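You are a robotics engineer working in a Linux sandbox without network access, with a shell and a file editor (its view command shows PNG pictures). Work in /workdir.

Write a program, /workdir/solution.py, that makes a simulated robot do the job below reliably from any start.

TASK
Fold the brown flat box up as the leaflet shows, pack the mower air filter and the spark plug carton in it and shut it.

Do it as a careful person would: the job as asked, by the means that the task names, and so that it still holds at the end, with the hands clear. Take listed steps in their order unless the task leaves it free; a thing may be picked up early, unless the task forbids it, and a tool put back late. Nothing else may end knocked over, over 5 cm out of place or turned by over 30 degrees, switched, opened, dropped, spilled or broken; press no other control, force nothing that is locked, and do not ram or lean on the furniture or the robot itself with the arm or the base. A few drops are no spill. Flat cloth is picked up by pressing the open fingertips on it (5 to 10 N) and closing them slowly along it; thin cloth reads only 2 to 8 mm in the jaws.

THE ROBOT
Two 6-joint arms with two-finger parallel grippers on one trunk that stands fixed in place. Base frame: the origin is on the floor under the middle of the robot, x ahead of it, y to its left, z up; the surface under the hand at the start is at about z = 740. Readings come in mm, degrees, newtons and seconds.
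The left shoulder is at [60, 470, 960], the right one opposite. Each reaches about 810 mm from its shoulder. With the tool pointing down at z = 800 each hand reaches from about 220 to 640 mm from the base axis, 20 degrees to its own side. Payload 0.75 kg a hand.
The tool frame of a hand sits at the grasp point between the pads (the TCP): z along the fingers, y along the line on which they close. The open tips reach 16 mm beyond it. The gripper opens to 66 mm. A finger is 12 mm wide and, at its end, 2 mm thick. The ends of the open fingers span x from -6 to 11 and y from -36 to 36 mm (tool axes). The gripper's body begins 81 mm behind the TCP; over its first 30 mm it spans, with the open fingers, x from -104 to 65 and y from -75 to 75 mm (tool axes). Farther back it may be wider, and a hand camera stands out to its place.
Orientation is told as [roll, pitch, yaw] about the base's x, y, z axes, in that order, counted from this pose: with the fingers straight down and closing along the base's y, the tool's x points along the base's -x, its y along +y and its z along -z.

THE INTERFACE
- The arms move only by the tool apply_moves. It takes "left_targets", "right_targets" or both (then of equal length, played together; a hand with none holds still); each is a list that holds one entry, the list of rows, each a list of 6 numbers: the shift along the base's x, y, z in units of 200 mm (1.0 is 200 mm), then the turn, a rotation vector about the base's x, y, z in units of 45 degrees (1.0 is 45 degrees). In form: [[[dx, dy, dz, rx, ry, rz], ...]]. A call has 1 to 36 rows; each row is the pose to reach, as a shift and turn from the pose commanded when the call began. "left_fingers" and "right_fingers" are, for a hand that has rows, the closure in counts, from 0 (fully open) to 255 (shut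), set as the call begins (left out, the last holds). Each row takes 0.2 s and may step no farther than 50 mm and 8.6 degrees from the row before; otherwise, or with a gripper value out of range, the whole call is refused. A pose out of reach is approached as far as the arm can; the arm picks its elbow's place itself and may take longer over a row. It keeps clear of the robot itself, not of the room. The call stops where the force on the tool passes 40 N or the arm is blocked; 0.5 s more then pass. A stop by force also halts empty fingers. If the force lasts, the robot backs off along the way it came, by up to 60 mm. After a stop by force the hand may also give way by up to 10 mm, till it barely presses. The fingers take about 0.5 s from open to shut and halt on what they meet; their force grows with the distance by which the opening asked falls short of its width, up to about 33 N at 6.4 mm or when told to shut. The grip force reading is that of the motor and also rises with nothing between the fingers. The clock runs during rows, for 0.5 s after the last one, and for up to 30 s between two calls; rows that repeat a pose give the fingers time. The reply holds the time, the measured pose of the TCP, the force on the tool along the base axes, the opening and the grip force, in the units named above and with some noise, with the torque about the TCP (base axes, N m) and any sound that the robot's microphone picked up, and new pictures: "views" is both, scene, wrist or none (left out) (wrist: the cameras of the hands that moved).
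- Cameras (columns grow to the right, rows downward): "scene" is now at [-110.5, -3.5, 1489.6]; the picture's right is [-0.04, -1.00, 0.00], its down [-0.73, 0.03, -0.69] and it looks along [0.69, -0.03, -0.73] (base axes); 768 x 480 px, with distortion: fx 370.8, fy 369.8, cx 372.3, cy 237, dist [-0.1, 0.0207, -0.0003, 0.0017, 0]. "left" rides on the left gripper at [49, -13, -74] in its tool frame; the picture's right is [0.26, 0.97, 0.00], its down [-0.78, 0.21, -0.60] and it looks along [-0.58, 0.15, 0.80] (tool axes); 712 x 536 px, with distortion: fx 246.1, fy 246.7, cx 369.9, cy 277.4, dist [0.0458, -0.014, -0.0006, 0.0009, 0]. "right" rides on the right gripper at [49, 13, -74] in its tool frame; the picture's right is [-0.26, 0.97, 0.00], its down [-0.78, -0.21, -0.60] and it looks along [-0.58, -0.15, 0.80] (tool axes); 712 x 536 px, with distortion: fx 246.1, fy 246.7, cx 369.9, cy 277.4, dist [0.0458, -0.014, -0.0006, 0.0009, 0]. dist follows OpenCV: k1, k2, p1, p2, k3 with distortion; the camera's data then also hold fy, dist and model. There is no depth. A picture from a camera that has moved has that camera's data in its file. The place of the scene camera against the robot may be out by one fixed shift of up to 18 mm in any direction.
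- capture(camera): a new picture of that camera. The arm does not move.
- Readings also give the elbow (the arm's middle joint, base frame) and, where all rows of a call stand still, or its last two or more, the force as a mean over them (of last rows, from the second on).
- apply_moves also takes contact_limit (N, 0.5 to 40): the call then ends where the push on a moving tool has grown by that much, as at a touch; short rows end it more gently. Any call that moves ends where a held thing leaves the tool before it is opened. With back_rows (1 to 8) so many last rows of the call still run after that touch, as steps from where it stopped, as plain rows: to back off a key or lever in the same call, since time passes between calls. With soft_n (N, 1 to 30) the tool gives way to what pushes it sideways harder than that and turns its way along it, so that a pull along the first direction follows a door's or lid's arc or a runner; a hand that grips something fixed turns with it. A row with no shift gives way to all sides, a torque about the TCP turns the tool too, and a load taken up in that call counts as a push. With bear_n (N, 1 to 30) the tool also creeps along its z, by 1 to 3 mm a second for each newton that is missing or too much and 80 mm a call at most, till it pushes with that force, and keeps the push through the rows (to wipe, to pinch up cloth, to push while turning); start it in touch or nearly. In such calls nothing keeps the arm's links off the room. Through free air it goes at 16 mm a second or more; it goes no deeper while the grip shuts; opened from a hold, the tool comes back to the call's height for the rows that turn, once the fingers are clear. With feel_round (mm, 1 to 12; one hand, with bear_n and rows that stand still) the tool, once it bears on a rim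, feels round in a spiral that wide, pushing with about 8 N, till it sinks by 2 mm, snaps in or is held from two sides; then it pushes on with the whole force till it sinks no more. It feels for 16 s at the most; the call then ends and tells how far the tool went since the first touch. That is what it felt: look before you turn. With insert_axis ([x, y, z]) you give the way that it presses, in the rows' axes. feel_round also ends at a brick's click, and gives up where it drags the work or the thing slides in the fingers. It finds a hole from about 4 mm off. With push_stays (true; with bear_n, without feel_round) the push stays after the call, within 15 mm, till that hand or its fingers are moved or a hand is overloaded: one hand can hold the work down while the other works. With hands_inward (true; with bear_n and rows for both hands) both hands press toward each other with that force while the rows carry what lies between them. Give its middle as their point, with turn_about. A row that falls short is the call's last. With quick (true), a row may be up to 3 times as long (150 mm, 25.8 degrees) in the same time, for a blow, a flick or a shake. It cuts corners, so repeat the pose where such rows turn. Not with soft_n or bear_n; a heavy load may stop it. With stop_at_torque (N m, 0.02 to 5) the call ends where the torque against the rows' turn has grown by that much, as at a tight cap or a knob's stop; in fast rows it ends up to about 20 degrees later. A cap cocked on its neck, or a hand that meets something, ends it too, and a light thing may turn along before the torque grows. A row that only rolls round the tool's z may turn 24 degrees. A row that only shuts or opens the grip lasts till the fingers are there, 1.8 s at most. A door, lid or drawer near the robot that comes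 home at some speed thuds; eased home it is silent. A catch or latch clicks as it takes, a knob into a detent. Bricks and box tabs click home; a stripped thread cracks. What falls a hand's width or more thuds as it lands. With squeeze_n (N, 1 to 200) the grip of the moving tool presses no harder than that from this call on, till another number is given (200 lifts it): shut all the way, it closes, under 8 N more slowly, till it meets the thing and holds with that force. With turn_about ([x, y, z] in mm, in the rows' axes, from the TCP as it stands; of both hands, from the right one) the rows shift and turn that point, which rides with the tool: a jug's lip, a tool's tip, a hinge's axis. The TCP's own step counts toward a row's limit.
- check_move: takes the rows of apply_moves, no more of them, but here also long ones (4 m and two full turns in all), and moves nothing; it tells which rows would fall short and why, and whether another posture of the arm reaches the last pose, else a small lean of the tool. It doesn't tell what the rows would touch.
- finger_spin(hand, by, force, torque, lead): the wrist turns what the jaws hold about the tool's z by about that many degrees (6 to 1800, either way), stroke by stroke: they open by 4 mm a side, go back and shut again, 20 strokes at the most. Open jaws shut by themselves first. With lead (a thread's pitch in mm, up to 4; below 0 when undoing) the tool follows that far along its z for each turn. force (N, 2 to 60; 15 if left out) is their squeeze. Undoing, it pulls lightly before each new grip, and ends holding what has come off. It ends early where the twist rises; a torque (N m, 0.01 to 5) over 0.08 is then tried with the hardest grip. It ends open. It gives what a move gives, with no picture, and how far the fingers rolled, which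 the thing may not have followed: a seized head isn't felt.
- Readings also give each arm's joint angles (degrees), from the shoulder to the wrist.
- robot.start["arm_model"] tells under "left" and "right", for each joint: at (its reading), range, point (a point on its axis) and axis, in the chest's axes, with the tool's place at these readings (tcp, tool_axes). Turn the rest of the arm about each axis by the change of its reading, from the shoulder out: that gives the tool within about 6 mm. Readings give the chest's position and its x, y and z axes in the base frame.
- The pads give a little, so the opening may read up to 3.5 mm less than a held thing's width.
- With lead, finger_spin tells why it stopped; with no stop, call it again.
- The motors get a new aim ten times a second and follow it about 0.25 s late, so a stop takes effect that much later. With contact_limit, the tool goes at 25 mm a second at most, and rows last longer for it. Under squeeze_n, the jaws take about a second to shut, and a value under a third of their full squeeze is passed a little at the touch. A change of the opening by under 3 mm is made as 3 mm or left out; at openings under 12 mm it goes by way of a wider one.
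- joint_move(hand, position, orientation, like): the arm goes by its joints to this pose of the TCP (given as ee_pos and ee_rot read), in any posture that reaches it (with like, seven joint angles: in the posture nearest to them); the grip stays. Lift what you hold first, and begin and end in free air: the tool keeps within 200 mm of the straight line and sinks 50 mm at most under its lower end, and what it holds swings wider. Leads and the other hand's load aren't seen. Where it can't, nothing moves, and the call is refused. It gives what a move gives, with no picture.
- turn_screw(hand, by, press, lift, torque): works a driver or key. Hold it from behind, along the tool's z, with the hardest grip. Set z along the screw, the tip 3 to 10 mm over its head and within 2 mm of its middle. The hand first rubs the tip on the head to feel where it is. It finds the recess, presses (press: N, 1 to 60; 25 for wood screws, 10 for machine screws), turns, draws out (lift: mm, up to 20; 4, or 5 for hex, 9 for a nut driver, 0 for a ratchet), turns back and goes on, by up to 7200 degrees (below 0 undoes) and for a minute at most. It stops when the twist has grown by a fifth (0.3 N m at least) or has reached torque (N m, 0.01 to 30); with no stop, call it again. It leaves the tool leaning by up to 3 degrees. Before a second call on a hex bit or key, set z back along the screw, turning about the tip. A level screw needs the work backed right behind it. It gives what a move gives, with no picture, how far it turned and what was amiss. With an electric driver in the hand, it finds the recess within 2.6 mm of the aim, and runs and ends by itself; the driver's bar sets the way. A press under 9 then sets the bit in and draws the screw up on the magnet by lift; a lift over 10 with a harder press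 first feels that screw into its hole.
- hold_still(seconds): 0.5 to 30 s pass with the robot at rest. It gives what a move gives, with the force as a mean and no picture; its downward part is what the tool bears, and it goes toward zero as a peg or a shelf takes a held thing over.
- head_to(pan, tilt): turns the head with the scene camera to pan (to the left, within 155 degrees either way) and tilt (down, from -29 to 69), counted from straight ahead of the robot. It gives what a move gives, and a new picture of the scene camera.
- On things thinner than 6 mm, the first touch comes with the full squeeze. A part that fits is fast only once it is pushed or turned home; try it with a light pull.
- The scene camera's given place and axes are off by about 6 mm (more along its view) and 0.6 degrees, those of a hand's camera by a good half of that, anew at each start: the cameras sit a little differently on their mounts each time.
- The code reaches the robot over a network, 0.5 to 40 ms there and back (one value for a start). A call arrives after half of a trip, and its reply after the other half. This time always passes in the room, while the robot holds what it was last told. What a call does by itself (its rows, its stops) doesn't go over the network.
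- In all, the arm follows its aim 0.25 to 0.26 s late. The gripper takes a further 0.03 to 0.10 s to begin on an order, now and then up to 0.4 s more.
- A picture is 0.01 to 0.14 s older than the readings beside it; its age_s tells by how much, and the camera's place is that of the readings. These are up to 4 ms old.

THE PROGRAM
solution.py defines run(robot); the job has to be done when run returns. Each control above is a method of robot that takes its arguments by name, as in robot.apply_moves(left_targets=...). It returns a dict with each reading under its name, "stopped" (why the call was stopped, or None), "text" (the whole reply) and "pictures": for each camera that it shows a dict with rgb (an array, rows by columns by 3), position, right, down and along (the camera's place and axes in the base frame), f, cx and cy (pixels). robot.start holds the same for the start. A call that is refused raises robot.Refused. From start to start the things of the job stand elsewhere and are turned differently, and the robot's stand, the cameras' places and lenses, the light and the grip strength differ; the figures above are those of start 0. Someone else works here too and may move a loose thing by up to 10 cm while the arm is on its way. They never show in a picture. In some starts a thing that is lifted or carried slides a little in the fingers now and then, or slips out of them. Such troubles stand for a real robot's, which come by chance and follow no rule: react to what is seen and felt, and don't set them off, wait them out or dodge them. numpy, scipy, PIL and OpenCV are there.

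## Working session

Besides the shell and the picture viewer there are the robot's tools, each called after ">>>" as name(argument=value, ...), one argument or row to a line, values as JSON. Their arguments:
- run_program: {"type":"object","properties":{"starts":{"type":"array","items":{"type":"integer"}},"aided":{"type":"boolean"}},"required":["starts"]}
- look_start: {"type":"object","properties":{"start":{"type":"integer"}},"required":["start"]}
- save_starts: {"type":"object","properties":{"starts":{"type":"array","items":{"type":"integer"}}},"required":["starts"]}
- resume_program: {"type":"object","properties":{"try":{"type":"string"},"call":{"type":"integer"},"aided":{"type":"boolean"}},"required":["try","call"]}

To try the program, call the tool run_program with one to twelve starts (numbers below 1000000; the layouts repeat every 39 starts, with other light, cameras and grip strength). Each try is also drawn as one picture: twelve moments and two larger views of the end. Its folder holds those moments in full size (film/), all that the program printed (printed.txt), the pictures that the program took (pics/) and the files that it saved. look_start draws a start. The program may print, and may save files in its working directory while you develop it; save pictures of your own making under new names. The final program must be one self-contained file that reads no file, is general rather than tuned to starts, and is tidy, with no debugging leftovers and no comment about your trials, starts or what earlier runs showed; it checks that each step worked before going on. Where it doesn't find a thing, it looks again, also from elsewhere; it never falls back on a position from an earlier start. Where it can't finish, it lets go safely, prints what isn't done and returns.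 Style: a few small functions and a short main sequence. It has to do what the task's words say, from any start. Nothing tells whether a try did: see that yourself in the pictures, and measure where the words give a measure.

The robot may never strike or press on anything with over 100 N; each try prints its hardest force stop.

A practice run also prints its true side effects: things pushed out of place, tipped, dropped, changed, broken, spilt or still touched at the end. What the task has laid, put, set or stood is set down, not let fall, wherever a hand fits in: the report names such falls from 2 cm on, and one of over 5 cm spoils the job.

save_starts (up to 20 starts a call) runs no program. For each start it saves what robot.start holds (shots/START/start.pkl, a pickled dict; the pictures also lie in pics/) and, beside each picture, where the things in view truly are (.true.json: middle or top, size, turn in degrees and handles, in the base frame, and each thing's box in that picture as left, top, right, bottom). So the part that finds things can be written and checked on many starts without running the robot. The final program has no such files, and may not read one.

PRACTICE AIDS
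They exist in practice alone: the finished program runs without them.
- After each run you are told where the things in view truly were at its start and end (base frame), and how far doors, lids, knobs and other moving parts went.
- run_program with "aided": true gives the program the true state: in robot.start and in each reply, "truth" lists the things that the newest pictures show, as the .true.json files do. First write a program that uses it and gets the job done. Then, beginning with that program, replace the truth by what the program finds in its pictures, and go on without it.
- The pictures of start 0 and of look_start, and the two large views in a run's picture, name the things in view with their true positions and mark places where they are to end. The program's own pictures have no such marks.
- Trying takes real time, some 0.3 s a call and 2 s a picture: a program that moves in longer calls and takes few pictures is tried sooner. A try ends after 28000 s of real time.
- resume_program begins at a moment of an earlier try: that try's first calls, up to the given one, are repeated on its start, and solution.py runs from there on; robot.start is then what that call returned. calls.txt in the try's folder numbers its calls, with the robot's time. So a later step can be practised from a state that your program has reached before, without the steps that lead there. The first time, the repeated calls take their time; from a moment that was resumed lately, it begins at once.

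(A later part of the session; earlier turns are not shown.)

```bash
cd /workdir; ls runs | tail -5; wc -l src/*.py; cat dev/m.sh; cat dev/wrap.py
```

```text
052_start4
053_start4
054_start4
055_start19
055_start6
  239 src/a_base.py
  315 src/b_vis.py
  238 src/c_mot.py
   83 src/d_cal.py
  177 src/e_items.py
  166 src/f_fold.py
   91 src/g_front.py
  123 src/h_lid.py
   30 src/i_main.py
 1462 total
#!/bin/bash
# m.sh final | m.sh 'body of main(rig)'
cd /workdir
if [ "$1" = final ]; then cat src/*.py > solution.py; else (cat src/*.py dev/wrap.py; echo "def main(rig):"; echo "$1" | sed 's/^/    /') > solution.py; fi
python3 -c "compile(open('/workdir/solution.py').read(),'s','exec')"


# ======================= DEV WRAPPER (not part of the final program)
import pickle,traceback,time
np.set_printoptions(precision=1,suppress=True,linewidth=220)
LOG=[];SEEN={};BEL={};TXT=open('log.txt','w');RIG=[]
def note(*a):
    print(*a,file=TXT); TXT.flush()
TN={'right side':'side+','left side':'side-','front wall':'front','wall top':'rim','inner wall':'inner','back wall':'back','lid':'lid','lid flap':'flap',
 'right front ear':'front ear+','left front ear':'front ear-','right back ear':'back ear+','left back ear':'back ear-','right lid wing':'wing+','left lid wing':'wing-'}
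def tfolds(o): return {TN[t['name'][15:]]:t['now'] for t in o.get('truth') or [] if t['name'][15:] in TN}
def tru(o,force=False):
    f=tfolds(o);out=[]
    for t in o.get('truth') or []:
        k={'brown flat box':'B','mower air filter':'F','spark plug carton':'C'}.get(t['name'])
        if k:
            s=f"{k}{[round(v) for v in t['centre']]}{t['yaw']:.0f}"+(f"t{t['tilt']}" if t['tilt'] else '')
            if s!=SEEN.get(k) or (force and k=='B'): out.append(s);SEEN[k]=s
    return ' '.join(out+[f'{k}={f[k]:.1f}' for k in CREASES if k in f and abs(f[k]-SEEN.get(k,0))>0.5 and not SEEN.update({k:f[k]})])
def told(rig,hand,done):
    arm=rig.arms[hand];C=rig.belief.box();T=inv(C)@arm.tool();G=inv(C)@arm.goal()
    tips=apply(T,[PAD-Y*arm.opening/2,PAD+Y*arm.opening/2]).round()
    note(' ',hand[0],*(tips if arm.opening>1 else tips[:1]),'e',(T-G)[:3,3].round(),'P',round(arm.press),'F',(np.array(rig.reply[hand+'_contact_force'])@C[:3,:3]).round(),'w',arm.opening,'t',round(rig.reply['clock']),tru(rig.reply))
def patch(owner,name,after):
    f=getattr(owner,name) if owner else globals()[name]
    def g(*a,**k):
        r=f(*a,**k);after(r,*a,**k);return r
    setattr(owner,name,g) if owner else globals().update({name:g})
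patch(Rig,'move',lambda r,rig,hand,*a,**k:told(rig,hand,r))
def _take(r,rig,reply):
    if reply.get('stopped'): note('STOP',reply['stopped'][:150])
    if 'out of reach' in reply['text']: note('STOP reach',[l for l in reply['text'].splitlines() if 'out of reach' in l])
    if reply.get('heard'): note('HEARD',reply['heard'])
patch(Rig,'take',_take)
def keep(views,belief,**extra):
    ids=[]
    for v in views:
        old=[i for i,e in enumerate(LOG) if e['id'] is v.reply]
        e=dict(id=v.reply,camera=v.name,after=(belief.x.copy(),belief.cov.copy()),**extra)
        if old: e['before']=LOG[old[0]].get('before');LOG[old[0]]=e
        else: LOG.append(e)
        ids.append(old[0] if old else len(LOG)-1)
    return ids
_refit=refit
def refit(belief,views,choices):
    before=(belief.x.copy(),belief.cov.copy());t0=time.process_time()
    r=_refit(belief,views,choices);sc=[belief.scores([v]) for v in views]
    note('LOOK',keep(views,belief,before=before,choices=choices),'ok' if r else 'BAD',*[f'{(s>.4).sum()}/{(s<0).sum()}' for s in sc],belief['box'],' '.join(f'{k}={v:.0f}' for k,v in belief.folds().items() if (k in choices or abs(v-BEL.get(k,0))>1.5) and not BEL.update({k:v})),'| TRUE',tru(views[0].reply,True),tru(views[-1].reply),
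        *[f'!!{k}={a:.0f}' for k,a in {**tfolds(views[0].reply),**tfolds(views[-1].reply)}.items() if abs(a-belief[k])>6],f'cpu {time.process_time()-t0:.1f}')
    return r
def _fit(r,view,camera,item):
    note('ITEM',keep([view],RIG[0].belief,item=item.name,place=r),view.name,item.name,None if r is None else (r[:2,3],round(np.degrees(np.arctan2(r[1,0],r[0,0])))),'| TRUE',*[(t['centre'],t['yaw']) for t in view.reply.get('truth') or [] if t['name'].endswith(item.name)])
patch(None,'fit_item',_fit)
patch(None,'calibrate',lambda r,rig,hand:note('CAL',hand,r,rig.belief[hand+' joints'],rig.belief[hand+' mount'],rig.belief['box'],tru(rig.reply,True)))
def peek(rig,camera='scene',tag=''):
    v=rig.view(camera);note('PEEK',keep([v],rig.belief),tag,tru(v.reply))
def save_state(rig,name):
    d=dict(x=rig.belief.x,cov=rig.belief.cov,arms={h:{k:v for k,v in a.__dict__.items() if k!='belief'} for h,a in rig.arms.items()})
    pickle.dump(d,open(f'state_{rig.robot.n+rig.robot.base}.pkl','wb'));note('STATE before',name,'call',rig.robot.n+rig.robot.base,'clock',rig.reply['clock'],'real',round(time.time()-T0))
def load_state(rig,run,call):
    import glob
    d=pickle.load(open(glob.glob(f'/workdir/runs/{run}*/state_{call}.pkl')[0],'rb'));rig.robot.base=call
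    rig.belief.x,rig.belief.cov=d['x'],d['cov']
    for h,a in rig.arms.items(): a.__dict__.update(d['arms'][h])
def marked(name):
    f=globals()[name]
    def g(rig,*a,**k):
        save_state(rig,name+' '+' '.join(str(getattr(x,'name',x)) for x in a if isinstance(x,(str,int,float,Item))));return f(rig,*a,**k)
    g.__name__=name;globals()[name]=g
for _n in 'slide_box pinch fold_ear raise_front push_over seat_inner_wall lift_lid carry tip_lid tuck_flap'.split()+[s.__name__ for s in STEPS]: marked(_n)
STEPS=[globals()[s.__name__] for s in STEPS]
class Counted:
    def __init__(s,r): s.r=r;s.n=s.base=0;s.start=r.start;s.Refused=r.Refused
    def __getattr__(s,k):
        f=getattr(s.r,k)
        def g(*a,**kw):
            s.n+=1;return f(*a,**kw)
        return g
def dump():
    out=[]
    for e in LOG:
        o=dict(e['id']);p=dict(o['pictures'][e['camera']]);p['rgb']=cv2.imencode('.png',np.ascontiguousarray(p['rgb']))[1];o['pictures']={e['camera']:p}
        out.append({**e,'id':None,'reply':o})
    pickle.dump(out,open('log.pkl','wb'))
def steps(rig,first,last=None):
    for step in STEPS[STEPS.index(first):None if last is None else STEPS.index(last)+1]: step(rig)
def run(robot):
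    global T0;T0=time.time()
    rig=Rig(Counted(robot));RIG[:]=[rig]
    try: main(rig);note('DONE');print('done')
    except Exception as e:
        note(traceback.format_exc());print('FAILED',repr(e)[:200])
    save_state(rig,'end');peek(rig);dump()
```

```bash
cd /workdir; cat src/a_base.py src/b_vis.py
```

```text
"""Folds the flat mailer box, packs the air filter and the spark plug carton in it and shuts it.

The box is followed with a model of its panels that is fitted to the pictures. The same fit calibrates the arms,
whose readings are some degrees off. Lengths are in mm, angles in degrees and forces in newtons.
"""
import itertools
import re
from collections import namedtuple

import cv2
import numpy as np
from scipy.optimize import least_squares, minimize
from scipy.spatial.transform import Rotation

TABLE = 740.0
CARD = 3.0
X, Y, Z = np.eye(3)
inv = np.linalg.inv


class Trouble(Exception):
    """A step did not work and cannot be mended."""


# ---------------------------------------------------------------- geometry

def sind(degrees):
    return np.sin(np.radians(degrees))


def cosd(degrees):
    return np.cos(np.radians(degrees))


def turn(axis, degrees):
    """Rotation matrix about an axis."""
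    return from_rotvec(unit(axis) * degrees)


def pose(rotation=np.eye(3), position=(0, 0, 0)):
    frame = np.eye(4)
    frame[:3, :3], frame[:3, 3] = rotation, position
    return frame


def about(point, axis, degrees):
    """The motion that turns about an axis through a point."""
    rotation = turn(axis, degrees)
    return pose(rotation, point - rotation @ point)


def apply(frame, points):
    return np.asarray(points, float) @ frame[:3, :3].T + frame[:3, 3]


def unit(vector):
    vector = np.asarray(vector, float)
    return vector / np.linalg.norm(vector, axis=-1, keepdims=True)


def rotvec(rotation):
    return Rotation.from_matrix(rotation).as_rotvec(degrees=True)


def from_rotvec(degrees):
    return cv2.Rodrigues(np.radians(np.asarray(degrees, float)))[0]


def between(a, b, share):
    """The pose that lies this share of the way from a to b."""
    rotation = from_rotvec(rotvec(b[:3, :3] @ a[:3, :3].T) * share) @ a[:3, :3]
    return pose(rotation, a[:3, 3] + (b[:3, 3] - a[:3, 3]) * share)


def gap(a, b):
    """Distance and angle between two poses."""
    return np.linalg.norm(a[:3, 3] - b[:3, 3]), np.linalg.norm(rotvec(b[:3, :3] @ a[:3, :3].T))


def shifted(frame, shift):
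    return pose(position=shift) @ frame


def on_table(x, y, yaw):
    return pose(turn(Z, yaw), [x, y, TABLE])


def tool_frame(pointing, jaw):
    """The tool's turn with the fingers along `pointing` and its y as near to `jaw` as can be."""
    z = unit(pointing)
    y = unit(jaw - z * (z @ jaw))
    return pose(np.array([np.cross(y, z), y, z]).T)


def placed(frame, local, point):
    """The pose, turned as `frame`, that puts a point of the tool on a place."""
    return pose(frame[:3, :3], np.asarray(point, float) - frame[:3, :3] @ local)


# ---------------------------------------------------------------- the arms' kinematics

UPPER_ARM, UPPER_BEND, FOREARM, HAND = 305.9, 11.3, 300.0, 199.7
JOINT_LOW = np.array([-175.0, -104, 15, -175, -105, -175])
JOINT_HIGH = np.array([175.0, 70, 178, 175, 126, 175])
SIDE = {'left': 1, 'right': -1}
TOOL_DOWN = np.diag([-1.0, 1.0, -1.0])
PAD = np.array([3.8, 0, 16])  # the middle of the shut fingers' end, in the tool's frame
HAND_CORNERS = np.array([*itertools.product((-28, 28), (-75, 75), (-81, -111)),
                         *itertools.product((65,), (-26, 26), (-70, -100)),
                         *itertools.product((-104,), (-23, 23), (-95, -160))], float)
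TRUNK = 180.0  # the robot lets no part of a hand come nearer than this x


def shoulder(hand):
    return np.array([60.0, 470.0 * SIDE[hand], 960.0])


def chain(hand, q):
    """Tool pose, and a point and the axis of each joint, at the joint angles q."""
    s = SIDE[hand]
    r1 = turn(Z, -s * q[0])
    elbow = shoulder(hand) + r1 @ turn(Y, q[1] + UPPER_BEND) @ Z * UPPER_ARM
    r3 = r1 @ turn(Y, q[1] + q[2] - 90)
    wrist = elbow + r3 @ X * FOREARM
    r5 = r3 @ turn(X, -s * q[3]) @ turn(Y, q[4])
    r6 = r5 @ turn(X, -s * q[5])
    tool = pose(r6 @ turn(Y, 90), wrist + r6 @ X * HAND)
    points = np.array([shoulder(hand), shoulder(hand), elbow, wrist, wrist, wrist])
    axes = np.array([-s * Z, r1 @ Y, r1 @ Y, -s * r3 @ X, r5 @ Y, -s * r6 @ X])
    return tool, points, axes


def forward(hand, q):
    return chain(hand, q)[0]


def inverse(hand, tool, like=None):
    """Joint angles (elbow up) that reach a tool pose, nearest to `like`; None if it is too far."""
    s = SIDE[hand]
    arm = tool[:3, 3] - tool[:3, 2] * HAND - shoulder(hand)
    reach = np.linalg.norm(arm)
    if reach > UPPER_ARM + FOREARM - 0.01:
        return None
    q1 = -s * np.degrees(np.arctan2(arm[1], arm[0]))
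    inner = np.degrees(np.arccos((UPPER_ARM ** 2 + FOREARM ** 2 - reach ** 2) / (2 * UPPER_ARM * FOREARM)))
    lift = np.degrees(np.arcsin(FOREARM * np.sin(np.radians(inner)) / reach))
    q2 = np.degrees(np.arccos(arm[2] / reach)) - lift - UPPER_BEND
    q3 = 180 - inner + UPPER_BEND
    rest = (turn(Z, -s * q1) @ turn(Y, q2 + q3 - 90)).T @ tool[:3, :3] @ turn(Y, -90)
    q5 = np.degrees(np.arccos(np.clip(rest[0, 0], -1, 1)))
    q4 = -s * np.degrees(np.arctan2(rest[1, 0], -rest[2, 0]))
    q6 = -s * np.degrees(np.arctan2(rest[0, 1], rest[0, 2]))
    options = [np.array([q1, q2, q3, q4, q5, q6]),
               np.array([q1, q2, q3, q4 - 180 * np.sign(q4), -q5, q6 - 180 * np.sign(q6)])]
    if like is None:
        return options[0]
    for q in options:
        q[[3, 5]] += 360 * np.round((like[[3, 5]] - q[[3, 5]]) / 360)
    return min(options, key=lambda q: np.abs(q - like).sum())


def read_pose(reply, hand):
    rotation = Rotation.from_euler('xyz', reply[hand + '_ee_rot'], degrees=True).as_matrix()
    return pose(rotation @ TOOL_DOWN, reply[hand + '_ee_pos'])


def read_joints(reply, hand):
    """The joint readings, refined by the tool's pose, which is read more finely."""
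    rough = np.delete(np.array(reply[hand + '_joint angles'], float), 2)
    fine = inverse(hand, read_pose(reply, hand), rough)
    return rough if fine is None else fine


# ---------------------------------------------------------------- the box

def mirrored(half):
    return half + [(-x, y) for x, y in reversed(half)]


def box_panels():
    """name: (parent, point on the crease, crease axis, outline) in the flat box's frame: the origin is under
    the middle of the bottom, y points to the lid, and a positive angle folds a panel up."""
    panels = {
        'bottom': (None, (0, 0), X, mirrored([(91.5, -81.5), (91.5, 81.5)])),
        'front': ('bottom', (0, -81.5), -X, mirrored([(93.2, -130.5), (93.2, -87), (91.5, -81.5)])),
        'rim': ('front', (0, -130.5), -X, mirrored([(89, -137.3), (89, -130.5)])),
        'inner': ('rim', (0, -137.3), -X, mirrored([(33, -184.7), (34.7, -187.7), (66.3, -187.7), (68, -184.7),
                                                    (85.7, -184.7), (88.7, -137.3)])),
        'back': ('bottom', (0, 81.5), X, mirrored([(91.5, 81.5), (91.5, 130.5)])),
        'lid': ('back', (0, 130.5), X, mirrored([(88.3, 130.5), (88.3, 283.5)])),
        'flap': ('lid', (0, 283.5), X, mirrored([(82.7, 283.5), (71, 324.3)])),
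    }
    for s, tag in ((1, '+'), (-1, '-')):
        def sided(outline):
            return [(s * x, y) for x, y in outline][::s]
        panels['side' + tag] = ('bottom', (s * 91.5, 0), -s * Y,
                                sided([(91.5, -78.3), (140.7, -78.3), (140.7, 78.3), (91.5, 78.3)]))
        panels['front ear' + tag] = ('side' + tag, (0, -78.3), -X,
                                     sided([(95, -138.3), (128.7, -138.3), (138.7, -118.3), (138.7, -78.3), (95, -78.3)]))
        panels['back ear' + tag] = ('side' + tag, (0, 78.3), X,
                                    sided([(95, 78.3), (138.7, 78.3), (138.7, 114.3), (128.7, 134.3), (95, 134.3)]))
        panels['wing' + tag] = ('lid', (s * 87, 0), -s * Y,
                                sided([(88.3, 136.7), (98, 140), (106, 146), (113, 154), (121, 167), (128.3, 181),
                                       (128.3, 261), (88.3, 276)]))
    return {name: (parent, np.array([*point, CARD / 2]), axis, np.array(outline, float))
            for name, (parent, point, axis, outline) in panels.items()}


PANELS = box_panels()
CREASES = list(PANELS)[1:]


def panel_frames(folds):
    """For each panel the motion from its flat place to its folded one."""
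    frames = {None: np.eye(4)}
    for name, (parent, point, axis, _) in PANELS.items():
        frames[name] = frames[parent] @ about(point, axis, folds.get(name, 0.0))
    return frames


def carried_by(creases):
    """The panels that move with these creases."""
    moved = list(creases)
    for name, (parent, *_) in PANELS.items():
        if parent in moved and name not in moved:
            moved.append(name)
    return moved


def crease_frame(name, along=0.0):
    """A frame on a flat panel's crease, in the box's frame: x points out over the panel, z up."""
    _, point, axis, _ = PANELS[name]
    outward = np.cross(Z, axis)
    return pose(np.array([outward, np.cross(Z, outward), Z]).T, point + np.abs(axis) * along)


def on_card(name, y, **folds):
    """A point (box frame) on a panel's outer face, in the middle of the box's width, from its y on the flat box."""
    return apply(panel_frames(folds)[name], [0, y, 0])


# ---------------------------------------------------------------- seeing the box

DECK = (168.0, 900.0)  # x and z of the front edge of the robot's own deck


class View:
    """An undistorted picture with the robot's deck blacked out, and the camera's pose as it was read."""

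    def __init__(self, camera, reply):
        picture = reply['pictures'][camera]
        self.name, self.reply = camera, reply
        self.matrix = np.array([[picture['f'], 0, picture['cx']],
                                [0, picture.get('fy', picture['f']), picture['cy']], [0, 0, 1]])
        rgb, dist = np.ascontiguousarray(picture['rgb']), np.array(picture.get('dist', np.zeros(5)), float)
        self.rgb = cv2.GaussianBlur(cv2.undistort(rgb, self.matrix, dist).astype(np.float32), (0, 0), 0.7)
        axes = np.array([picture['right'], picture['down'], picture['along']], float).T
        self.pose = pose(Rotation.from_matrix(axes).as_matrix(), picture['position'])
        if self.pose[2, 3] > DECK[1]:
            everywhere = np.dstack(np.indices(rgb.shape[:2])[::-1])
            self.rgb[self.places(self.pose, everywhere, DECK[1])[..., 0] < DECK[0]] = 0

    def pixels(self, camera, points):
        """The pixels of points, which are given in the same frame as the camera's pose."""
        image = apply(inv(camera), points) @ self.matrix.T
        return image[..., :2] / np.maximum(image[..., 2:], 1.0)

    def places(self, camera, pixels, height):
        """The base x, y at which the rays through pixels come down to a height."""
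        rays = np.insert(pixels, 2, 1, -1) @ inv(self.matrix).T @ camera[:3, :3].T
        return camera[:2, 3] + rays[..., :2] * (height - camera[2, 3]) / np.minimum(rays[..., 2:], -1e-3)

    def colours(self, pixels):
        pixels = pixels.astype(np.float32)
        return cv2.remap(self.rgb, pixels[..., 0], pixels[..., 1], cv2.INTER_LINEAR)

    def profiles(self, pixels, normals, offsets):
        """The colours along short lines across edges."""
        return self.colours(pixels[:, None] + normals[:, None] * np.asarray(offsets, float)[:, None])

    def plan(self, camera, height, cell):
        """The picture as a plan of a level plane over the table, and the base x, y of each of its cells."""
        grid = np.stack(np.meshgrid(np.arange(60, 800, cell), np.arange(-520, 700, cell), indexing='ij'), -1)
        return self.colours(self.pixels(camera, np.dstack([grid, np.full(grid.shape[:2], height)]))), grid


def warmth(rgb):
    """Above zero on brown card, below zero on the blue table."""
    return (rgb[..., 0] - rgb[..., 2]) / (rgb.sum(-1) + 30)


def is_card(rgb):
    return (warmth(rgb) > 0.06) & (rgb.sum(-1) > 70)


def is_table(rgb):
    return (warmth(rgb) < -0.02) & (rgb.sum(-1) > 110)


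def inside(outline, points):
    """Which points lie inside a polygon."""
    a, b = outline, np.roll(outline, -1, 0)
    x, y = points[:, :1], points[:, 1:2]
    crossing = (a[:, 1] > y) != (b[:, 1] > y)
    cut = a[:, 0] + (y - a[:, 1]) * (b[:, 0] - a[:, 0]) / (b[:, 1] - a[:, 1] + 1e-12)
    return (crossing & (x < cut)).sum(1) % 2 == 1


def first_hits(frames, eye, points):
    """For the rays from the eye through the points: the first panel met (-1: none) and how far past the point."""
    nearest, panel = np.full(len(points), np.inf), np.full(len(points), -1)
    lengths = np.linalg.norm(points - eye, axis=1)
    for index, (name, (_, _, _, outline)) in enumerate(PANELS.items()):
        back = inv(frames[name])
        origin = apply(back, eye)
        rays = apply(back, points) - origin
        for level in (0.0, CARD):
            share = (level - origin[2]) / (rays[:, 2] + 1e-12)
            past = (share - 1) * lengths
            hit = (share > 0) & (past < nearest) & inside(outline, origin[:2] + rays[:, :2] * share[:, None])
            nearest[hit], panel[hit] = past[hit], index
    return panel, nearest


def edge_samples(spacing=5.0):
    """Points along all panels' edges in the flat box: panel index, point, outward normal."""
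    owners, points, normals = [], [], []
    for index, (_, _, _, outline) in enumerate(PANELS.values()):
        for a, b in zip(outline, np.roll(outline, -1, 0)):
            count = int(np.linalg.norm(b - a) / spacing)
            along = unit(b - a)
            for share in (np.arange(count) + 0.5) / max(count, 1):
                owners.append(index)
                points.append([*(a + (b - a) * share), CARD / 2])
                normals.append([along[1], -along[0], 0])
    return np.array(owners), np.array(points), np.array(normals)


EDGE_OWNER, EDGE_POINT, EDGE_NORMAL = edge_samples()
Edges = namedtuple('Edges', 'owners flat pixels normals outer')


def folded(owners, flat, folds):
    """Where points of the flat box's panels lie when it is folded."""
    frames = panel_frames(folds)
    stack = np.array([frames[name] for name in PANELS])[owners]
    return np.einsum('nij,nj->ni', stack[:, :3, :3], flat) + stack[:, :3, 3]


def visible_edges(view, camera, folds):
    """The edge points that a camera (pose in the box's frame) sees: their panel, their place on the flat box,
    their pixel, their outward direction in the picture, and whether they belong to the box's outline."""
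    points, eye, frames = folded(EDGE_OWNER, EDGE_POINT, folds), camera[:3, 3], panel_frames(folds)
    outward, face = (folded(EDGE_OWNER, EDGE_POINT + step, folds) - points for step in (EDGE_NORMAL, Z))
    along = np.cross(face, outward)
    across = unit(np.cross(along, points - eye))
    across *= np.sign((across * outward).sum(1, keepdims=True))
    lift = np.sign((across * face).sum(1, keepdims=True)) * CARD / 2
    points = points + face * lift
    pixels, depth = view.pixels(camera, points), (points - eye) @ camera[:3, 2:3]
    normals = unit((view.pixels(camera, points + along) - pixels)[:, ::-1] * [1, -1] + 1e-9)
    normals *= np.sign(((view.pixels(camera, points + across) - pixels) * normals).sum(1, keepdims=True))
    margin = across * np.maximum(2.0, 2.5 * depth / view.matrix[0, 0])
    front, _ = first_hits(frames, eye, points - margin)
    behind, past = first_hits(frames, eye, points + margin)
    height, width = view.rgb.shape[:2]
    good = ((depth[:, 0] > 25) & (pixels > 3).all(1) & (pixels < [width - 4, height - 4]).all(1)
            & (front == EDGE_OWNER) & (behind != EDGE_OWNER) & (past > -2))
    return Edges(*(part[good] for part in (EDGE_OWNER, EDGE_POINT + Z * lift, pixels, normals, behind < 0)))


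def peak(slope, best):
    """Sub-pixel place of each row's maximum near the column `best`."""
    rows, best = np.arange(len(best)), np.clip(best, 1, slope.shape[1] - 2)
    low, top, high = slope[rows, best - 1], slope[rows, best], slope[rows, best + 1]
    return best + np.clip(0.5 * (high - low) / np.maximum(2 * top - low - high, 1e-3), -1, 1)


def find_outline(view, edges, reach):
    """How many pixels along each normal the card ends and the table begins (nan where that is not seen)."""
    offsets = np.arange(-reach - 5, reach + 6.0)
    rgb = view.profiles(edges.pixels, edges.normals, offsets)
    signal = rgb[..., 0] - rgb[..., 2]
    slope = signal[:, 4:-6] - signal[:, 6:-4]
    likely = is_card(rgb[:, 2:-8]) & is_table(rgb[:, 8:-2]) & (rgb[:, 10:].sum(-1) > 110)
    score = np.where(likely, slope / (1 + (offsets[5:-5] / reach) ** 2), 0)
    return np.where(score.max(1) > 4, peak(slope, score.argmax(1)) - reach, np.nan)


def support(view, camera, folds):
    """For each edge point of a box folded like this: up to 1 where a picture shows an edge, -1 where it contradicts."""
    edges = visible_edges(view, camera, folds)
    if not len(edges.pixels):
        return np.zeros(0)
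    rgb = view.profiles(edges.pixels, edges.normals, [-3, -1, 1, 3])
    warm, light, card, table = warmth(rgb), np.log(rgb.sum(-1) + 30), is_card(rgb), is_table(rgb)
    wrong = table[:, 0] | np.where(edges.outer, card[:, 3], table[:, 3])
    step = np.abs(light[:, 1] - light[:, 2]) + 3 * np.abs(warm[:, 1] - warm[:, 2])
    return np.where(wrong, -1, np.tanh(step / 0.3) * (card[:, 0] | card[:, 1]))


def search_box(view, camera, folds, cell=4.0, half=105):
    """Rough x, y and turn of a box that is folded like this, wherever it is in a picture; None if it is not there."""
    rgb, grid = view.plan(camera, TABLE + CARD, cell)
    evidence = np.pad((is_card(rgb) & (rgb.sum(-1) > 150)).astype(np.float32) - is_table(rgb), half)
    frames, eye, best = panel_frames(folds), camera[:3, 3] - [370, 120, TABLE], (0.4, None)
    for yaw in range(-180, 180, 3):
        shape = np.zeros((2 * half + 1,) * 2, np.uint8)
        for name, (_, _, _, outline) in PANELS.items():
            rays = apply(pose(turn(Z, yaw)) @ frames[name], np.pad(outline, ((0, 0), (0, 1)))) - eye
            corners = (eye - rays * eye[2] / rays[:, 2:])[:, 1::-1] / cell + half
            cv2.fillPoly(shape, [np.round(corners).astype(np.int32)], 1)
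        stencil = 2.0 * shape - cv2.dilate(shape, np.ones((7, 7), np.uint8))
        score = cv2.matchTemplate(evidence, stencil.astype(np.float32), cv2.TM_CCORR) / shape.sum()
        if score.max() > best[0]:
            best = (score.max(), [*grid[np.unravel_index(score.argmax(), score.shape)], yaw])
    return best[1]


def finger_outline():
    """Points on the open fingertips' outline in the tool's frame, with the outline's direction and outer side."""
    points = []
    for s in (1, -1):
        points += [([x, s * 33, 16], X, Z) for x in np.linspace(0.8, 6.8, 6)]
        for d in np.linspace(4, 28, 9):
            points.append(([-1.2 - 0.18 * d, s * 33, 16 - d], [-0.18, 0, -1], -X))
            points.append(([8.85 + 0.2 * d, s * (34 + 0.42 * d), 16 - d], [0.2, s * 0.42, -1], X + s * Y))
    return np.array(points, float).transpose(1, 0, 2)


def mount_shift(view):
    """How far a hand's camera sits from its nominal mount, from where it sees the open fingertips; None if unclear."""
    points, along, outward = finger_outline()
    mount, shift = inv(read_pose(view.reply, view.name)) @ view.pose, np.zeros(3)

    def pixels(shift, extra=0):
        return view.pixels(mount, points + extra - shift)

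    for reach in (22, 14, 8, 4, 4):
        start = pixels(shift)
        normals = unit((pixels(shift, along) - start)[:, ::-1] * [1, -1])
        normals *= np.sign(((pixels(shift, outward) - start) * normals).sum(1, keepdims=True))
        light = view.profiles(start, normals, np.arange(-reach - 1, reach + 2)).sum(-1)
        slope = light[:, 2:] - light[:, :-2]
        best = (slope / (light[:, 1:-1] + 100)).argmax(1)
        target = start + normals * (peak(slope, best) - reach)[:, None]
        fit = least_squares(lambda x: np.r_[((pixels(x) - target) * normals).sum(1), x / 6], shift, loss='soft_l1')
        shift = fit.x
    return shift if np.median(np.abs(fit.fun)) < 1.3 else None


class Belief:
    """A Kalman filter over what is only roughly known: the joints' zero errors, the cameras' mounts,
    the box's place on the table and the angles of its creases."""

    SURE = 1e-3
    SPREAD = {'left joints': [1.2] * 3 + [3.0] * 3, 'left mount': [3.0] * 3 + [0.25] * 3,
              'right joints': [1.2] * 3 + [3.0] * 3, 'right mount': [3.0] * 3 + [0.25] * 3,
              'scene mount': [12.0] * 3 + [0.6] * 3, 'jitter': [0.6] * 3 + [0.15] * 3, 'box': [20.0, 20.0, 4.0],
              **dict.fromkeys(CREASES, [SURE])}

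    def __init__(self):
        ends = np.cumsum([len(spread) for spread in self.SPREAD.values()])
        self.at = {key: np.arange(end - len(spread), end) for (key, spread), end in zip(self.SPREAD.items(), ends)}
        self.forget()

    def forget(self):
        self.cov = np.diag(np.concatenate(list(self.SPREAD.values())) ** 2)
        self.x = np.zeros(len(self.cov))

    def __getitem__(self, key):
        values = self.x[self.at[key]]
        return values[0] if len(values) == 1 else values

    def expect(self, key, value, spread):
        """Replaces what is known about a quantity."""
        at = self.at[key]
        self.x[at] = value
        self.cov[at, :] = self.cov[:, at] = 0
        self.cov[at, at] = np.square(spread)

    def loosen(self, key, spread):
        self.cov[self.at[key], self.at[key]] += np.square(spread)

    def box(self, x=None):
        return on_table(*(self.x if x is None else x)[self.at['box']])

    def folds(self, x=None):
        return {name: (self.x if x is None else x)[self.at[name][0]] for name in CREASES}

    def panel(self, name):
        """The motion from a panel's place in the flat box to its place in the room."""
        return self.box() @ panel_frames(self.folds())[name]

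    def camera(self, view, x=None):
        """The true pose of the camera that took a picture."""
        x, name = self.x if x is None else x, view.name
        error = x[self.at[name + ' mount']] + x[self.at['jitter']] * (name != 'scene')
        error = pose(from_rotvec(error[3:]), error[:3])
        if name == 'scene':
            return view.pose @ error
        joints = read_joints(view.reply, name) + x[self.at[name + ' joints']]
        return forward(name, joints) @ error @ inv(read_pose(view.reply, name)) @ view.pose

    def scores(self, views, **folds):
        """The support that the pictures give to each edge point, with some creases at other angles."""
        return np.concatenate([support(view, inv(self.box()) @ self.camera(view), {**self.folds(), **folds})
                               for view in views])

    def suits(self, views):
        """Whether the pictures show the box as it is believed to be."""
        scores = self.scores(views)
        return (scores > 0.4).sum() > max(50, 3 * (scores < 0).sum())

    def scan(self, views, choices):
        """Tries the given angles on some creases, and expects those that suit the pictures best."""
        def merit(folds):
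            return self.scores(views, **folds).sum() - 0.04 * sum(abs(self[name] - folds[name]) for name in folds)

        options = [dict(zip(choices, angles)) for angles in itertools.product(*choices.values())]
        for name, angle in max(options, key=merit).items():
            self.expect(name, angle, 2.5)

    def measure(self, view, x, reach, skip):
        """For the outline's points that a picture shows within `reach` mm of where the state x puts them:
        how many pixels off they are, how that changes with the state, and the reach in pixels."""
        camera = inv(self.box(x)) @ self.camera(view, x)
        edges = visible_edges(view, camera, self.folds(x))
        if not len(edges.pixels):
            return np.zeros(0), np.zeros((0, len(x))), np.zeros(0)
        distance = np.median(np.linalg.norm(edges.flat - camera[:3, 3], axis=1))
        reach = max(2, round(reach * view.matrix[0, 0] / distance))
        offsets, slopes = find_outline(view, edges, reach), np.zeros((len(edges.pixels), len(x)))
        for i in np.flatnonzero(np.diag(self.cov) > 2 * self.SURE ** 2):
            near = x + np.eye(len(x))[i] * 0.01
            points = folded(edges.owners, edges.flat, self.folds(near))
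            pixels = view.pixels(inv(self.box(near)) @ self.camera(view, near), points)
            slopes[:, i] = ((pixels - edges.pixels) * edges.normals).sum(1) / 0.01
        found = edges.outer & ~np.isnan(offsets) & ~np.isin(np.array(list(PANELS))[edges.owners], skip)
        return offsets[found], slopes[found], np.full(found.sum(), reach)

    def update(self, views, reaches, skip=()):
        """Fits the box's outline, but for the panels in `skip`, to pictures, looking ever less far for it."""
        self.expect('jitter', 0.0, self.SPREAD['jitter'])
        prior, x = inv(self.cov), self.x.copy()
        for reach in reaches:
            offsets, slopes, spans = map(np.concatenate, zip(*(self.measure(view, x, reach, skip) for view in views)))
            step = np.zeros(len(x))
            for scale in spans / np.arange(1, 6)[:, None]:
                weight = 1 / (1 + ((offsets - slopes @ step) / scale) ** 2) ** 2 / (scale + 1) ** 2
                information = prior + slopes.T @ (slopes * weight[:, None])
                step = np.linalg.solve(information, slopes.T @ (weight * offsets) + prior @ (self.x - x))
            x = x + step
        self.x, self.cov = x, inv(information)
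```

```bash
cd /workdir; cat src/c_mot.py src/d_cal.py
```

```text
# ---------------------------------------------------------------- moving

COMPLIANCE = np.array([0.37, 0.2, 0.22, 0.6, 0.4, 0.6])  # degrees that each joint gives for 1 N m
CLEAR = TABLE + 110  # a height for the fingertips that clears the box while its lid lies flat
OVERVIEW = TABLE + 170  # a height for the fingertips from which the hand's camera sees the box well


def joint_torques(hand, joints, force, point=(0, 0, 0), torque=(0, 0, 0)):
    """The torque (N m) on each joint from a force at a point of the tool, and from a torque on it."""
    tool, points, axes = chain(hand, joints)
    return np.cross(axes, apply(tool, point) - points) @ force / 1000 + axes @ torque


def gravity(hand, joints):
    """Roughly the torque (N m) that the arm's weight puts on each joint."""
    tool, points, axes = chain(hand, joints)
    masses = ((0.8, (points[0] + points[2]) / 2, 1), (0.9, (points[2] + points[3]) / 2, 2),
              (0.9, apply(tool, [-10, 0, -110]), 5))
    return np.array([sum(mass * np.cross(centre - points[j], -Z) @ axes[j] / 102
                         for mass, centre, last in masses if j <= last) for j in range(6)])


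def jacobian(hand, joints):
    """The tool's shift (base axes) and turn (its own axes) for one degree of each joint."""
    tool, points, axes = chain(hand, joints)
    return np.vstack([np.radians(np.cross(axes, tool[:3, 3] - points)).T, (axes @ tool[:3, :3]).T])


def tip(opening, finger):
    """The end of one finger (-1 or 1) in the tool's frame."""
    return PAD + Y * finger * (opening / 2 + 2)


def raised(tool, height=CLEAR):
    return shifted(tool, Z * max(0.0, height - apply(tool, PAD)[2]))


def home(hand):
    return pose(TOOL_DOWN, [340, 400 * SIDE[hand], 1000])


def bearing(force):
    """The options of a move that keeps pressing straight down."""
    return dict(press=force, bear_n=force, push_stays=True, insert_axis=[0, 0, -1])


def sample(start, waypoints, speed):
    """Poses, one for each row, along straight lines through the waypoints at `speed` mm a row, easing in at the end."""
    corners = [start, *waypoints]
    lengths = [max(d / speed, a / min(5.5, speed * 0.5), 1e-6) for d, a in map(gap, corners, corners[1:])]
    marks = np.r_[0, np.cumsum(lengths)]
    easing = [d / speed for d in (1.5, 5, 12, 24) if d / speed < min(1.6, marks[-1] * 0.8) and speed > 3]
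    steady = marks[-1] - max(easing, default=0)
    times = np.r_[np.linspace(0, steady, int(np.ceil(steady)) + 1)[1:], marks[-1] - np.array([0, *easing][-2::-1])]
    legs = np.clip(np.searchsorted(marks, times) - 1, 0, len(lengths) - 1)
    return [between(corners[i], corners[i + 1], (t - marks[i]) / lengths[i]) for i, t in zip(legs, times)]


class Arm:
    """One arm. Its joints come to rest off their command, by a bias, a sag under the arm's weight and a play from
    friction. A Kalman filter learns these, and the error of `aim`, the commanded pose; the rows make up for them."""

    def __init__(self, hand, belief, reply):
        self.hand, self.belief, self.contact, self.carrying = hand, belief, PAD, False
        self.lag = np.array([[-0.1, 0, 0, 0, -0.1, 0], [0, 0.2, 0.06, 0.6, 0.3, 0], [0.15, 1.0, 0.45, 0.2, 0.2, 0.2]])
        self.cov = np.diag(np.r_[[0.1, 0.3, 0.3, 0.1, 0.1, 0.1], [0, 0.05, 0.08, 0.2, 0.2, 0],
                                 [0.05, 0.2, 0.15, 0.07, 0.07, 0.07], np.zeros(6)] ** 2)
        self.read(reply)
        self.restart()

    def read(self, reply):
        hand = self.hand
        self.joints, self.opening = read_joints(reply, hand), reply[hand + '_grip_width']
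        self.strain = joint_torques(hand, self.joints, reply[hand + '_contact_force'], torque=reply[hand + '_torque'])

    def restart(self):
        """At the start and after a stop, the command is known only from where the arm stands and how it strains."""
        self.wanted, self.way, self.travel, self.press = self.joints, np.zeros(6), np.zeros(6), 0.0
        behind = (self.lag * self.causes(self.joints)).sum(0) + COMPLIANCE * self.strain
        self.aim = forward(self.hand, self.joints - behind)
        self.cov[18:, :] = self.cov[:, 18:] = 0
        self.cov[18:, 18:] = np.diag([2.5, 2.5, 3, 0.5, 0.5, 0.3]) ** 2

    def causes(self, joints):
        return np.array([np.ones(6), gravity(self.hand, joints), -self.way * max(0.45, 1 - self.press / 30)])

    def tool(self):
        """Where the tool truly is."""
        return forward(self.hand, self.joints + self.belief[self.hand + ' joints'])

    def goal(self):
        """Where the tool was last asked to be."""
        return forward(self.hand, self.wanted + self.belief[self.hand + ' joints'])

    def reading(self, tool, like=None, margin=3.0):
        """The joint readings at a true tool pose; None if it is out of the joints' range."""
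        zero = self.belief[self.hand + ' joints']
        joints = inverse(self.hand, tool, None if like is None else like + zero)
        if joints is not None and (JOINT_LOW + margin < joints - zero).all() and (joints - zero < JOINT_HIGH - margin).all():
            return joints - zero
        return None

    def room(self, tool):
        """How far the robot reckons the hand to be from its trunk at this pose."""
        return apply(forward(self.hand, self.reading(tool)), HAND_CORNERS)[:, 0].min() - TRUNK

    def reaches(self, *tools):
        """Whether the arm can take all these poses with room to spare and its wrist bent."""
        return all((joints := self.reading(tool, margin=12)) is not None and joints[4] > 20 and self.room(tool) > 8
                   for tool in tools)

    def nearest_x(self, y):
        """How near to the trunk the hand can work on the table when it is upright and its jaws close along x."""
        return 274 - self.room(placed(tool_frame(-Z, X), PAD, [260, y, TABLE]))

    def course(self, waypoints, speed):
        """The joint readings, one for each row, along a path of true tool poses."""
        course = [self.wanted]
        for tool in sample(self.goal(), waypoints, speed):
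            joints = self.reading(tool, course[-1])
            if joints is None or np.abs(joints - course[-1]).max() > 30:
                raise Trouble(f'the {self.hand} arm cannot follow its path at {tool[:3, 3].round()}')
            course.append(joints)
        return course[1:]

    def rows(self, course, press):
        """The rows for a course of joint readings, while the point `contact` bears down with `press` newtons."""
        start, rows = self.aim, []
        for joints in course:
            step = joints - self.wanted
            self.travel = np.where(step * self.travel >= 0, self.travel + step, step)
            self.way = np.clip(self.way + step / 0.12, -1, 1)
            self.cov[range(6), range(6)] += np.array([1, 6, 6, 2, 3, 2]) ** 2 * 1e-4 * min(np.abs(step[:5]).max(), 3)
            self.wanted = joints
            self.press += np.clip(press - self.press, -8, 5)
            give = COMPLIANCE * joint_torques(self.hand, joints, -Z * self.press, self.contact)
            aim = forward(self.hand, joints + give - (self.lag * self.causes(joints)).sum(0))
            distance, angle = gap(self.aim, aim)
            self.aim = between(self.aim, aim, 1 / max(1, distance / 49, angle / 8.4))
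            rows.append([*(self.aim[:3, 3] - start[:3, 3]) / 200, *rotvec(self.aim[:3, :3] @ start[:3, :3].T) / 45])
        return rows

    def learn(self):
        """After a move through free air: learns from the joints that moved how far they trail."""
        moved = (np.abs(self.way) == 1) & (np.abs(self.travel) > 0.2)
        sent, causes = inverse(self.hand, self.aim, self.joints), self.causes(self.joints)
        if sent is None or not moved.any():
            return
        slopes = np.hstack([*map(np.diag, causes), np.linalg.pinv(jacobian(self.hand, sent))])[moved]
        surprise = (self.joints - sent - (self.lag * causes).sum(0))[moved]
        gain = self.cov @ slopes.T @ inv(slopes @ self.cov @ slopes.T + np.eye(moved.sum()) * 0.07 ** 2)
        change = gain @ surprise
        self.cov -= gain @ slopes @ self.cov
        self.lag += change[:18].reshape(3, 6)
        self.lag[2] = np.clip(self.lag[2], 0.05, 2.0)
        self.aim = shifted(self.aim @ pose(from_rotvec(change[21:])), change[18:21])


class Rig:
    """The robot with what is known about it and about the box."""

    def __init__(self, robot):
        self.robot, self.reply, self.belief, self.clicks = robot, robot.start, Belief(), 0
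        self.arms = {hand: Arm(hand, self.belief, robot.start) for hand in SIDE}
        self.left, self.right = self.arms.values()

    def take(self, reply):
        self.reply = reply
        self.clicks += str(reply.get('heard')).count('click')
        for arm in self.arms.values():
            arm.read(reply)

    def view(self, camera):
        return View(camera, {**self.reply, **self.robot.capture(camera=camera)})

    def wait(self, seconds):
        self.take(self.robot.hold_still(seconds=seconds))

    def play(self, hand, course, fingers=None, free=True, press=0.0, **options):
        """Plays a course of joint readings. Returns False if it was stopped."""
        arm, slips = self.arms[hand], 0
        course = course + course[-1:] * max(1, int(abs(press - arm.press) / 5) + 2 - len(course))
        if fingers is not None:
            options[hand + '_fingers'] = int(round(255 * (1 - fingers / 66)))
        while course:
            self.take(self.robot.apply_moves(**{hand + '_targets': [arm.rows(course[:36], press)]}, **options))
            stop, played = self.reply['stopped'] or '', 36
            if stop or 'out of reach' in self.reply['text']:
                arm.restart()
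                row = re.search(r'row (\d+).*left the tool', stop)
                if not row or arm.carrying or slips > 2:
                    return False
                played, slips, arm.press = max(int(row[1]) - 1, 0), slips + 1, press  # card slid off a finger
            course = course[played:]
        if free and not press:
            arm.learn()
        return True

    def move(self, hand, *waypoints, speed=28.0, settle=None, **options):
        """Moves the tool through true poses; with `settle`, goes on until it is that near to the last one."""
        arm = self.arms[hand]
        course = arm.course(waypoints, speed)
        done = self.play(hand, course, **options)
        for _ in range(4 if done and settle else 0):
            if gap(arm.tool(), arm.goal())[0] < settle:
                break
            arm.wanted = arm.joints
            self.play(hand, course[-1:])
        return done

    def swing(self, hand, tool, *onward, **options):
        """Goes to a pose in free air by turning each joint evenly, never below its lower end; then straight on."""
        start, end = self.arms[hand].wanted + self.belief[hand + ' joints'], inverse(hand, tool)
        if end is None:
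            raise Trouble(f'the {hand} arm cannot reach {tool[:3, 3].round()}')
        path = [forward(hand, start + (end - start) * share) for share in np.linspace(0, 1, 11)]
        floor = min(apply(path[0], PAD)[2], apply(tool, PAD)[2])
        return self.move(hand, *[raised(step, floor) for step in path[1:]], *onward, **options)

    def park(self, *hands):
        for hand in hands:
            if gap(self.arms[hand].goal(), home(hand))[0] > 20:
                self.swing(hand, home(hand))

    def bear(self, hand, tool, contact, force, opening):
        """Sets a point of the tool down on what lies under it at this pose, and bears on it."""
        self.arms[hand].contact = contact
        self.swing(hand, raised(tool), shifted(tool, Z * 30), fingers=opening)
        self.move(hand, shifted(tool, Z * 6), settle=2.0)
        self.move(hand, tool, speed=3, free=False)
        self.move(hand, tool, press=force)

    def lift_off(self, hand, height=45.0):
        """Ends a press by going straight up."""
        self.move(hand, shifted(self.arms[hand].goal(), Z * height), speed=10, free=False)
        self.arms[hand].restart()


# ---------------------------------------------------------------- finding the box and getting to know the arms

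def survey_pose(rig, hand, lean, swing, roll):
    """A tool pose from which the hand's camera sees the flat box, leaning less where the wrist would be straight."""
    middle = apply(rig.belief.box(), [0, 20 + 50 * SIDE[hand], 0])
    heading = unit((middle - shoulder(hand)) * [1, 1, 0])
    across = np.cross(Z, heading)
    pointing = turn(heading, swing * SIDE[hand]) @ turn(across, -lean) @ -Z
    frame = tool_frame(pointing, turn(Z, roll * SIDE[hand]) @ across)
    sight = frame[:3, :3] @ unit([-0.25, 0, 1])
    place = middle - sight * 130 / -sight[2]
    place[0] = np.clip(place[0], 290 + 120 * pointing[0], 440)
    while (joints := inverse(hand, shifted(frame, place))) is None or joints[2] < 40:
        place = place + unit((shoulder(hand) - place) * [0.3, 1, 0]) * 10
    if lean > 0 and (joints[4] < 28 or abs(joints[3]) > 80):
        return survey_pose(rig, hand, lean - 5, swing, roll)
    return shifted(frame, place)


def calibrate(rig, hand):
    """Learns an arm's zero errors and its camera's mount from pictures of the flat box."""
    shift = mount_shift(rig.view(hand))
    if shift is not None:
        rig.belief.expect(hand + ' mount', [*shift, 0, 0, 0], [0.7, 0.7, 1.0, 0.25, 0.25, 0.25])
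    suited = 0
    for count, angles in enumerate(((10, 0, 20), (45, 25, -50), (20, -25, 70), (35, 0, 0), (0, 15, -20))):
        rig.swing(hand, survey_pose(rig, hand, *angles))
        views = [rig.view(hand)]
        rig.belief.update(views, (38, 24, 12, 6, 3, 3) if count < 3 else (12, 6, 3, 3))
        suited += rig.belief.suits(views)
    rig.park(hand)
    return suited >= 3


def survey(rig):
    """Finds the flat box and learns the arms' and cameras' errors from it. It must lie still all the while."""
    belief = rig.belief
    rig.park(*SIDE)
    for pan, tilt in ((3, 54), (3, 52), (15, 54), (-10, 48)):
        belief.forget()
        view = View('scene', rig.robot.head_to(pan=pan, tilt=tilt))
        place = search_box(view, view.pose, {})
        if place is None:
            continue
        belief.expect('box', place, [20, 20, 4])
        belief.update([view], (28, 18, 12, 7, 7))
        if all(calibrate(rig, hand) and belief.suits([rig.view('scene')]) for hand in SIDE):
            for key in ('left joints', 'left mount', 'right joints', 'right mount'):
                belief.expect(key, belief[key], belief.SURE)
            return
    raise Trouble('the flat box is not found')


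def refit(belief, views, choices):
    """Fits the box to pictures, choosing among the given angles for some creases; says whether the result suits."""
    belief.loosen('box', [8, 8, 2.5])
    belief.update(views, (24, 14, 8, 4, 3), skip=carried_by(choices))
    if choices:
        belief.scan(views, choices)
        belief.loosen('box', [1.5, 1.5, 0.5])
        belief.update(views, (4, 3, 3))
    return belief.suits(views)


def watch(rig, hand=None, choices=None):
    """Follows the box with the scene camera and a hand's camera. If it is not where it was, searches the table."""
    belief, choices = rig.belief, choices or {}
    known = belief.x.copy(), belief.cov.copy()
    for attempt in range(3):
        views = [rig.view(camera) for camera in ('scene', hand) if camera]
        for search in (False, True):
            belief.x, belief.cov = (part.copy() for part in known)
            if search:
                place = search_box(views[0], belief.camera(views[0]), belief.folds())
                belief.expect('box', belief['box'] if place is None else place, [8, 8, 3])
            if refit(belief, views, choices):
                return
        belief.x, belief.cov = (part.copy() for part in known)
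        if hand:
            rig.move(hand, between(rig.arms[hand].goal(), home(hand), 0.4 + 0.6 * attempt))
    raise Trouble('the box is not found again')
```

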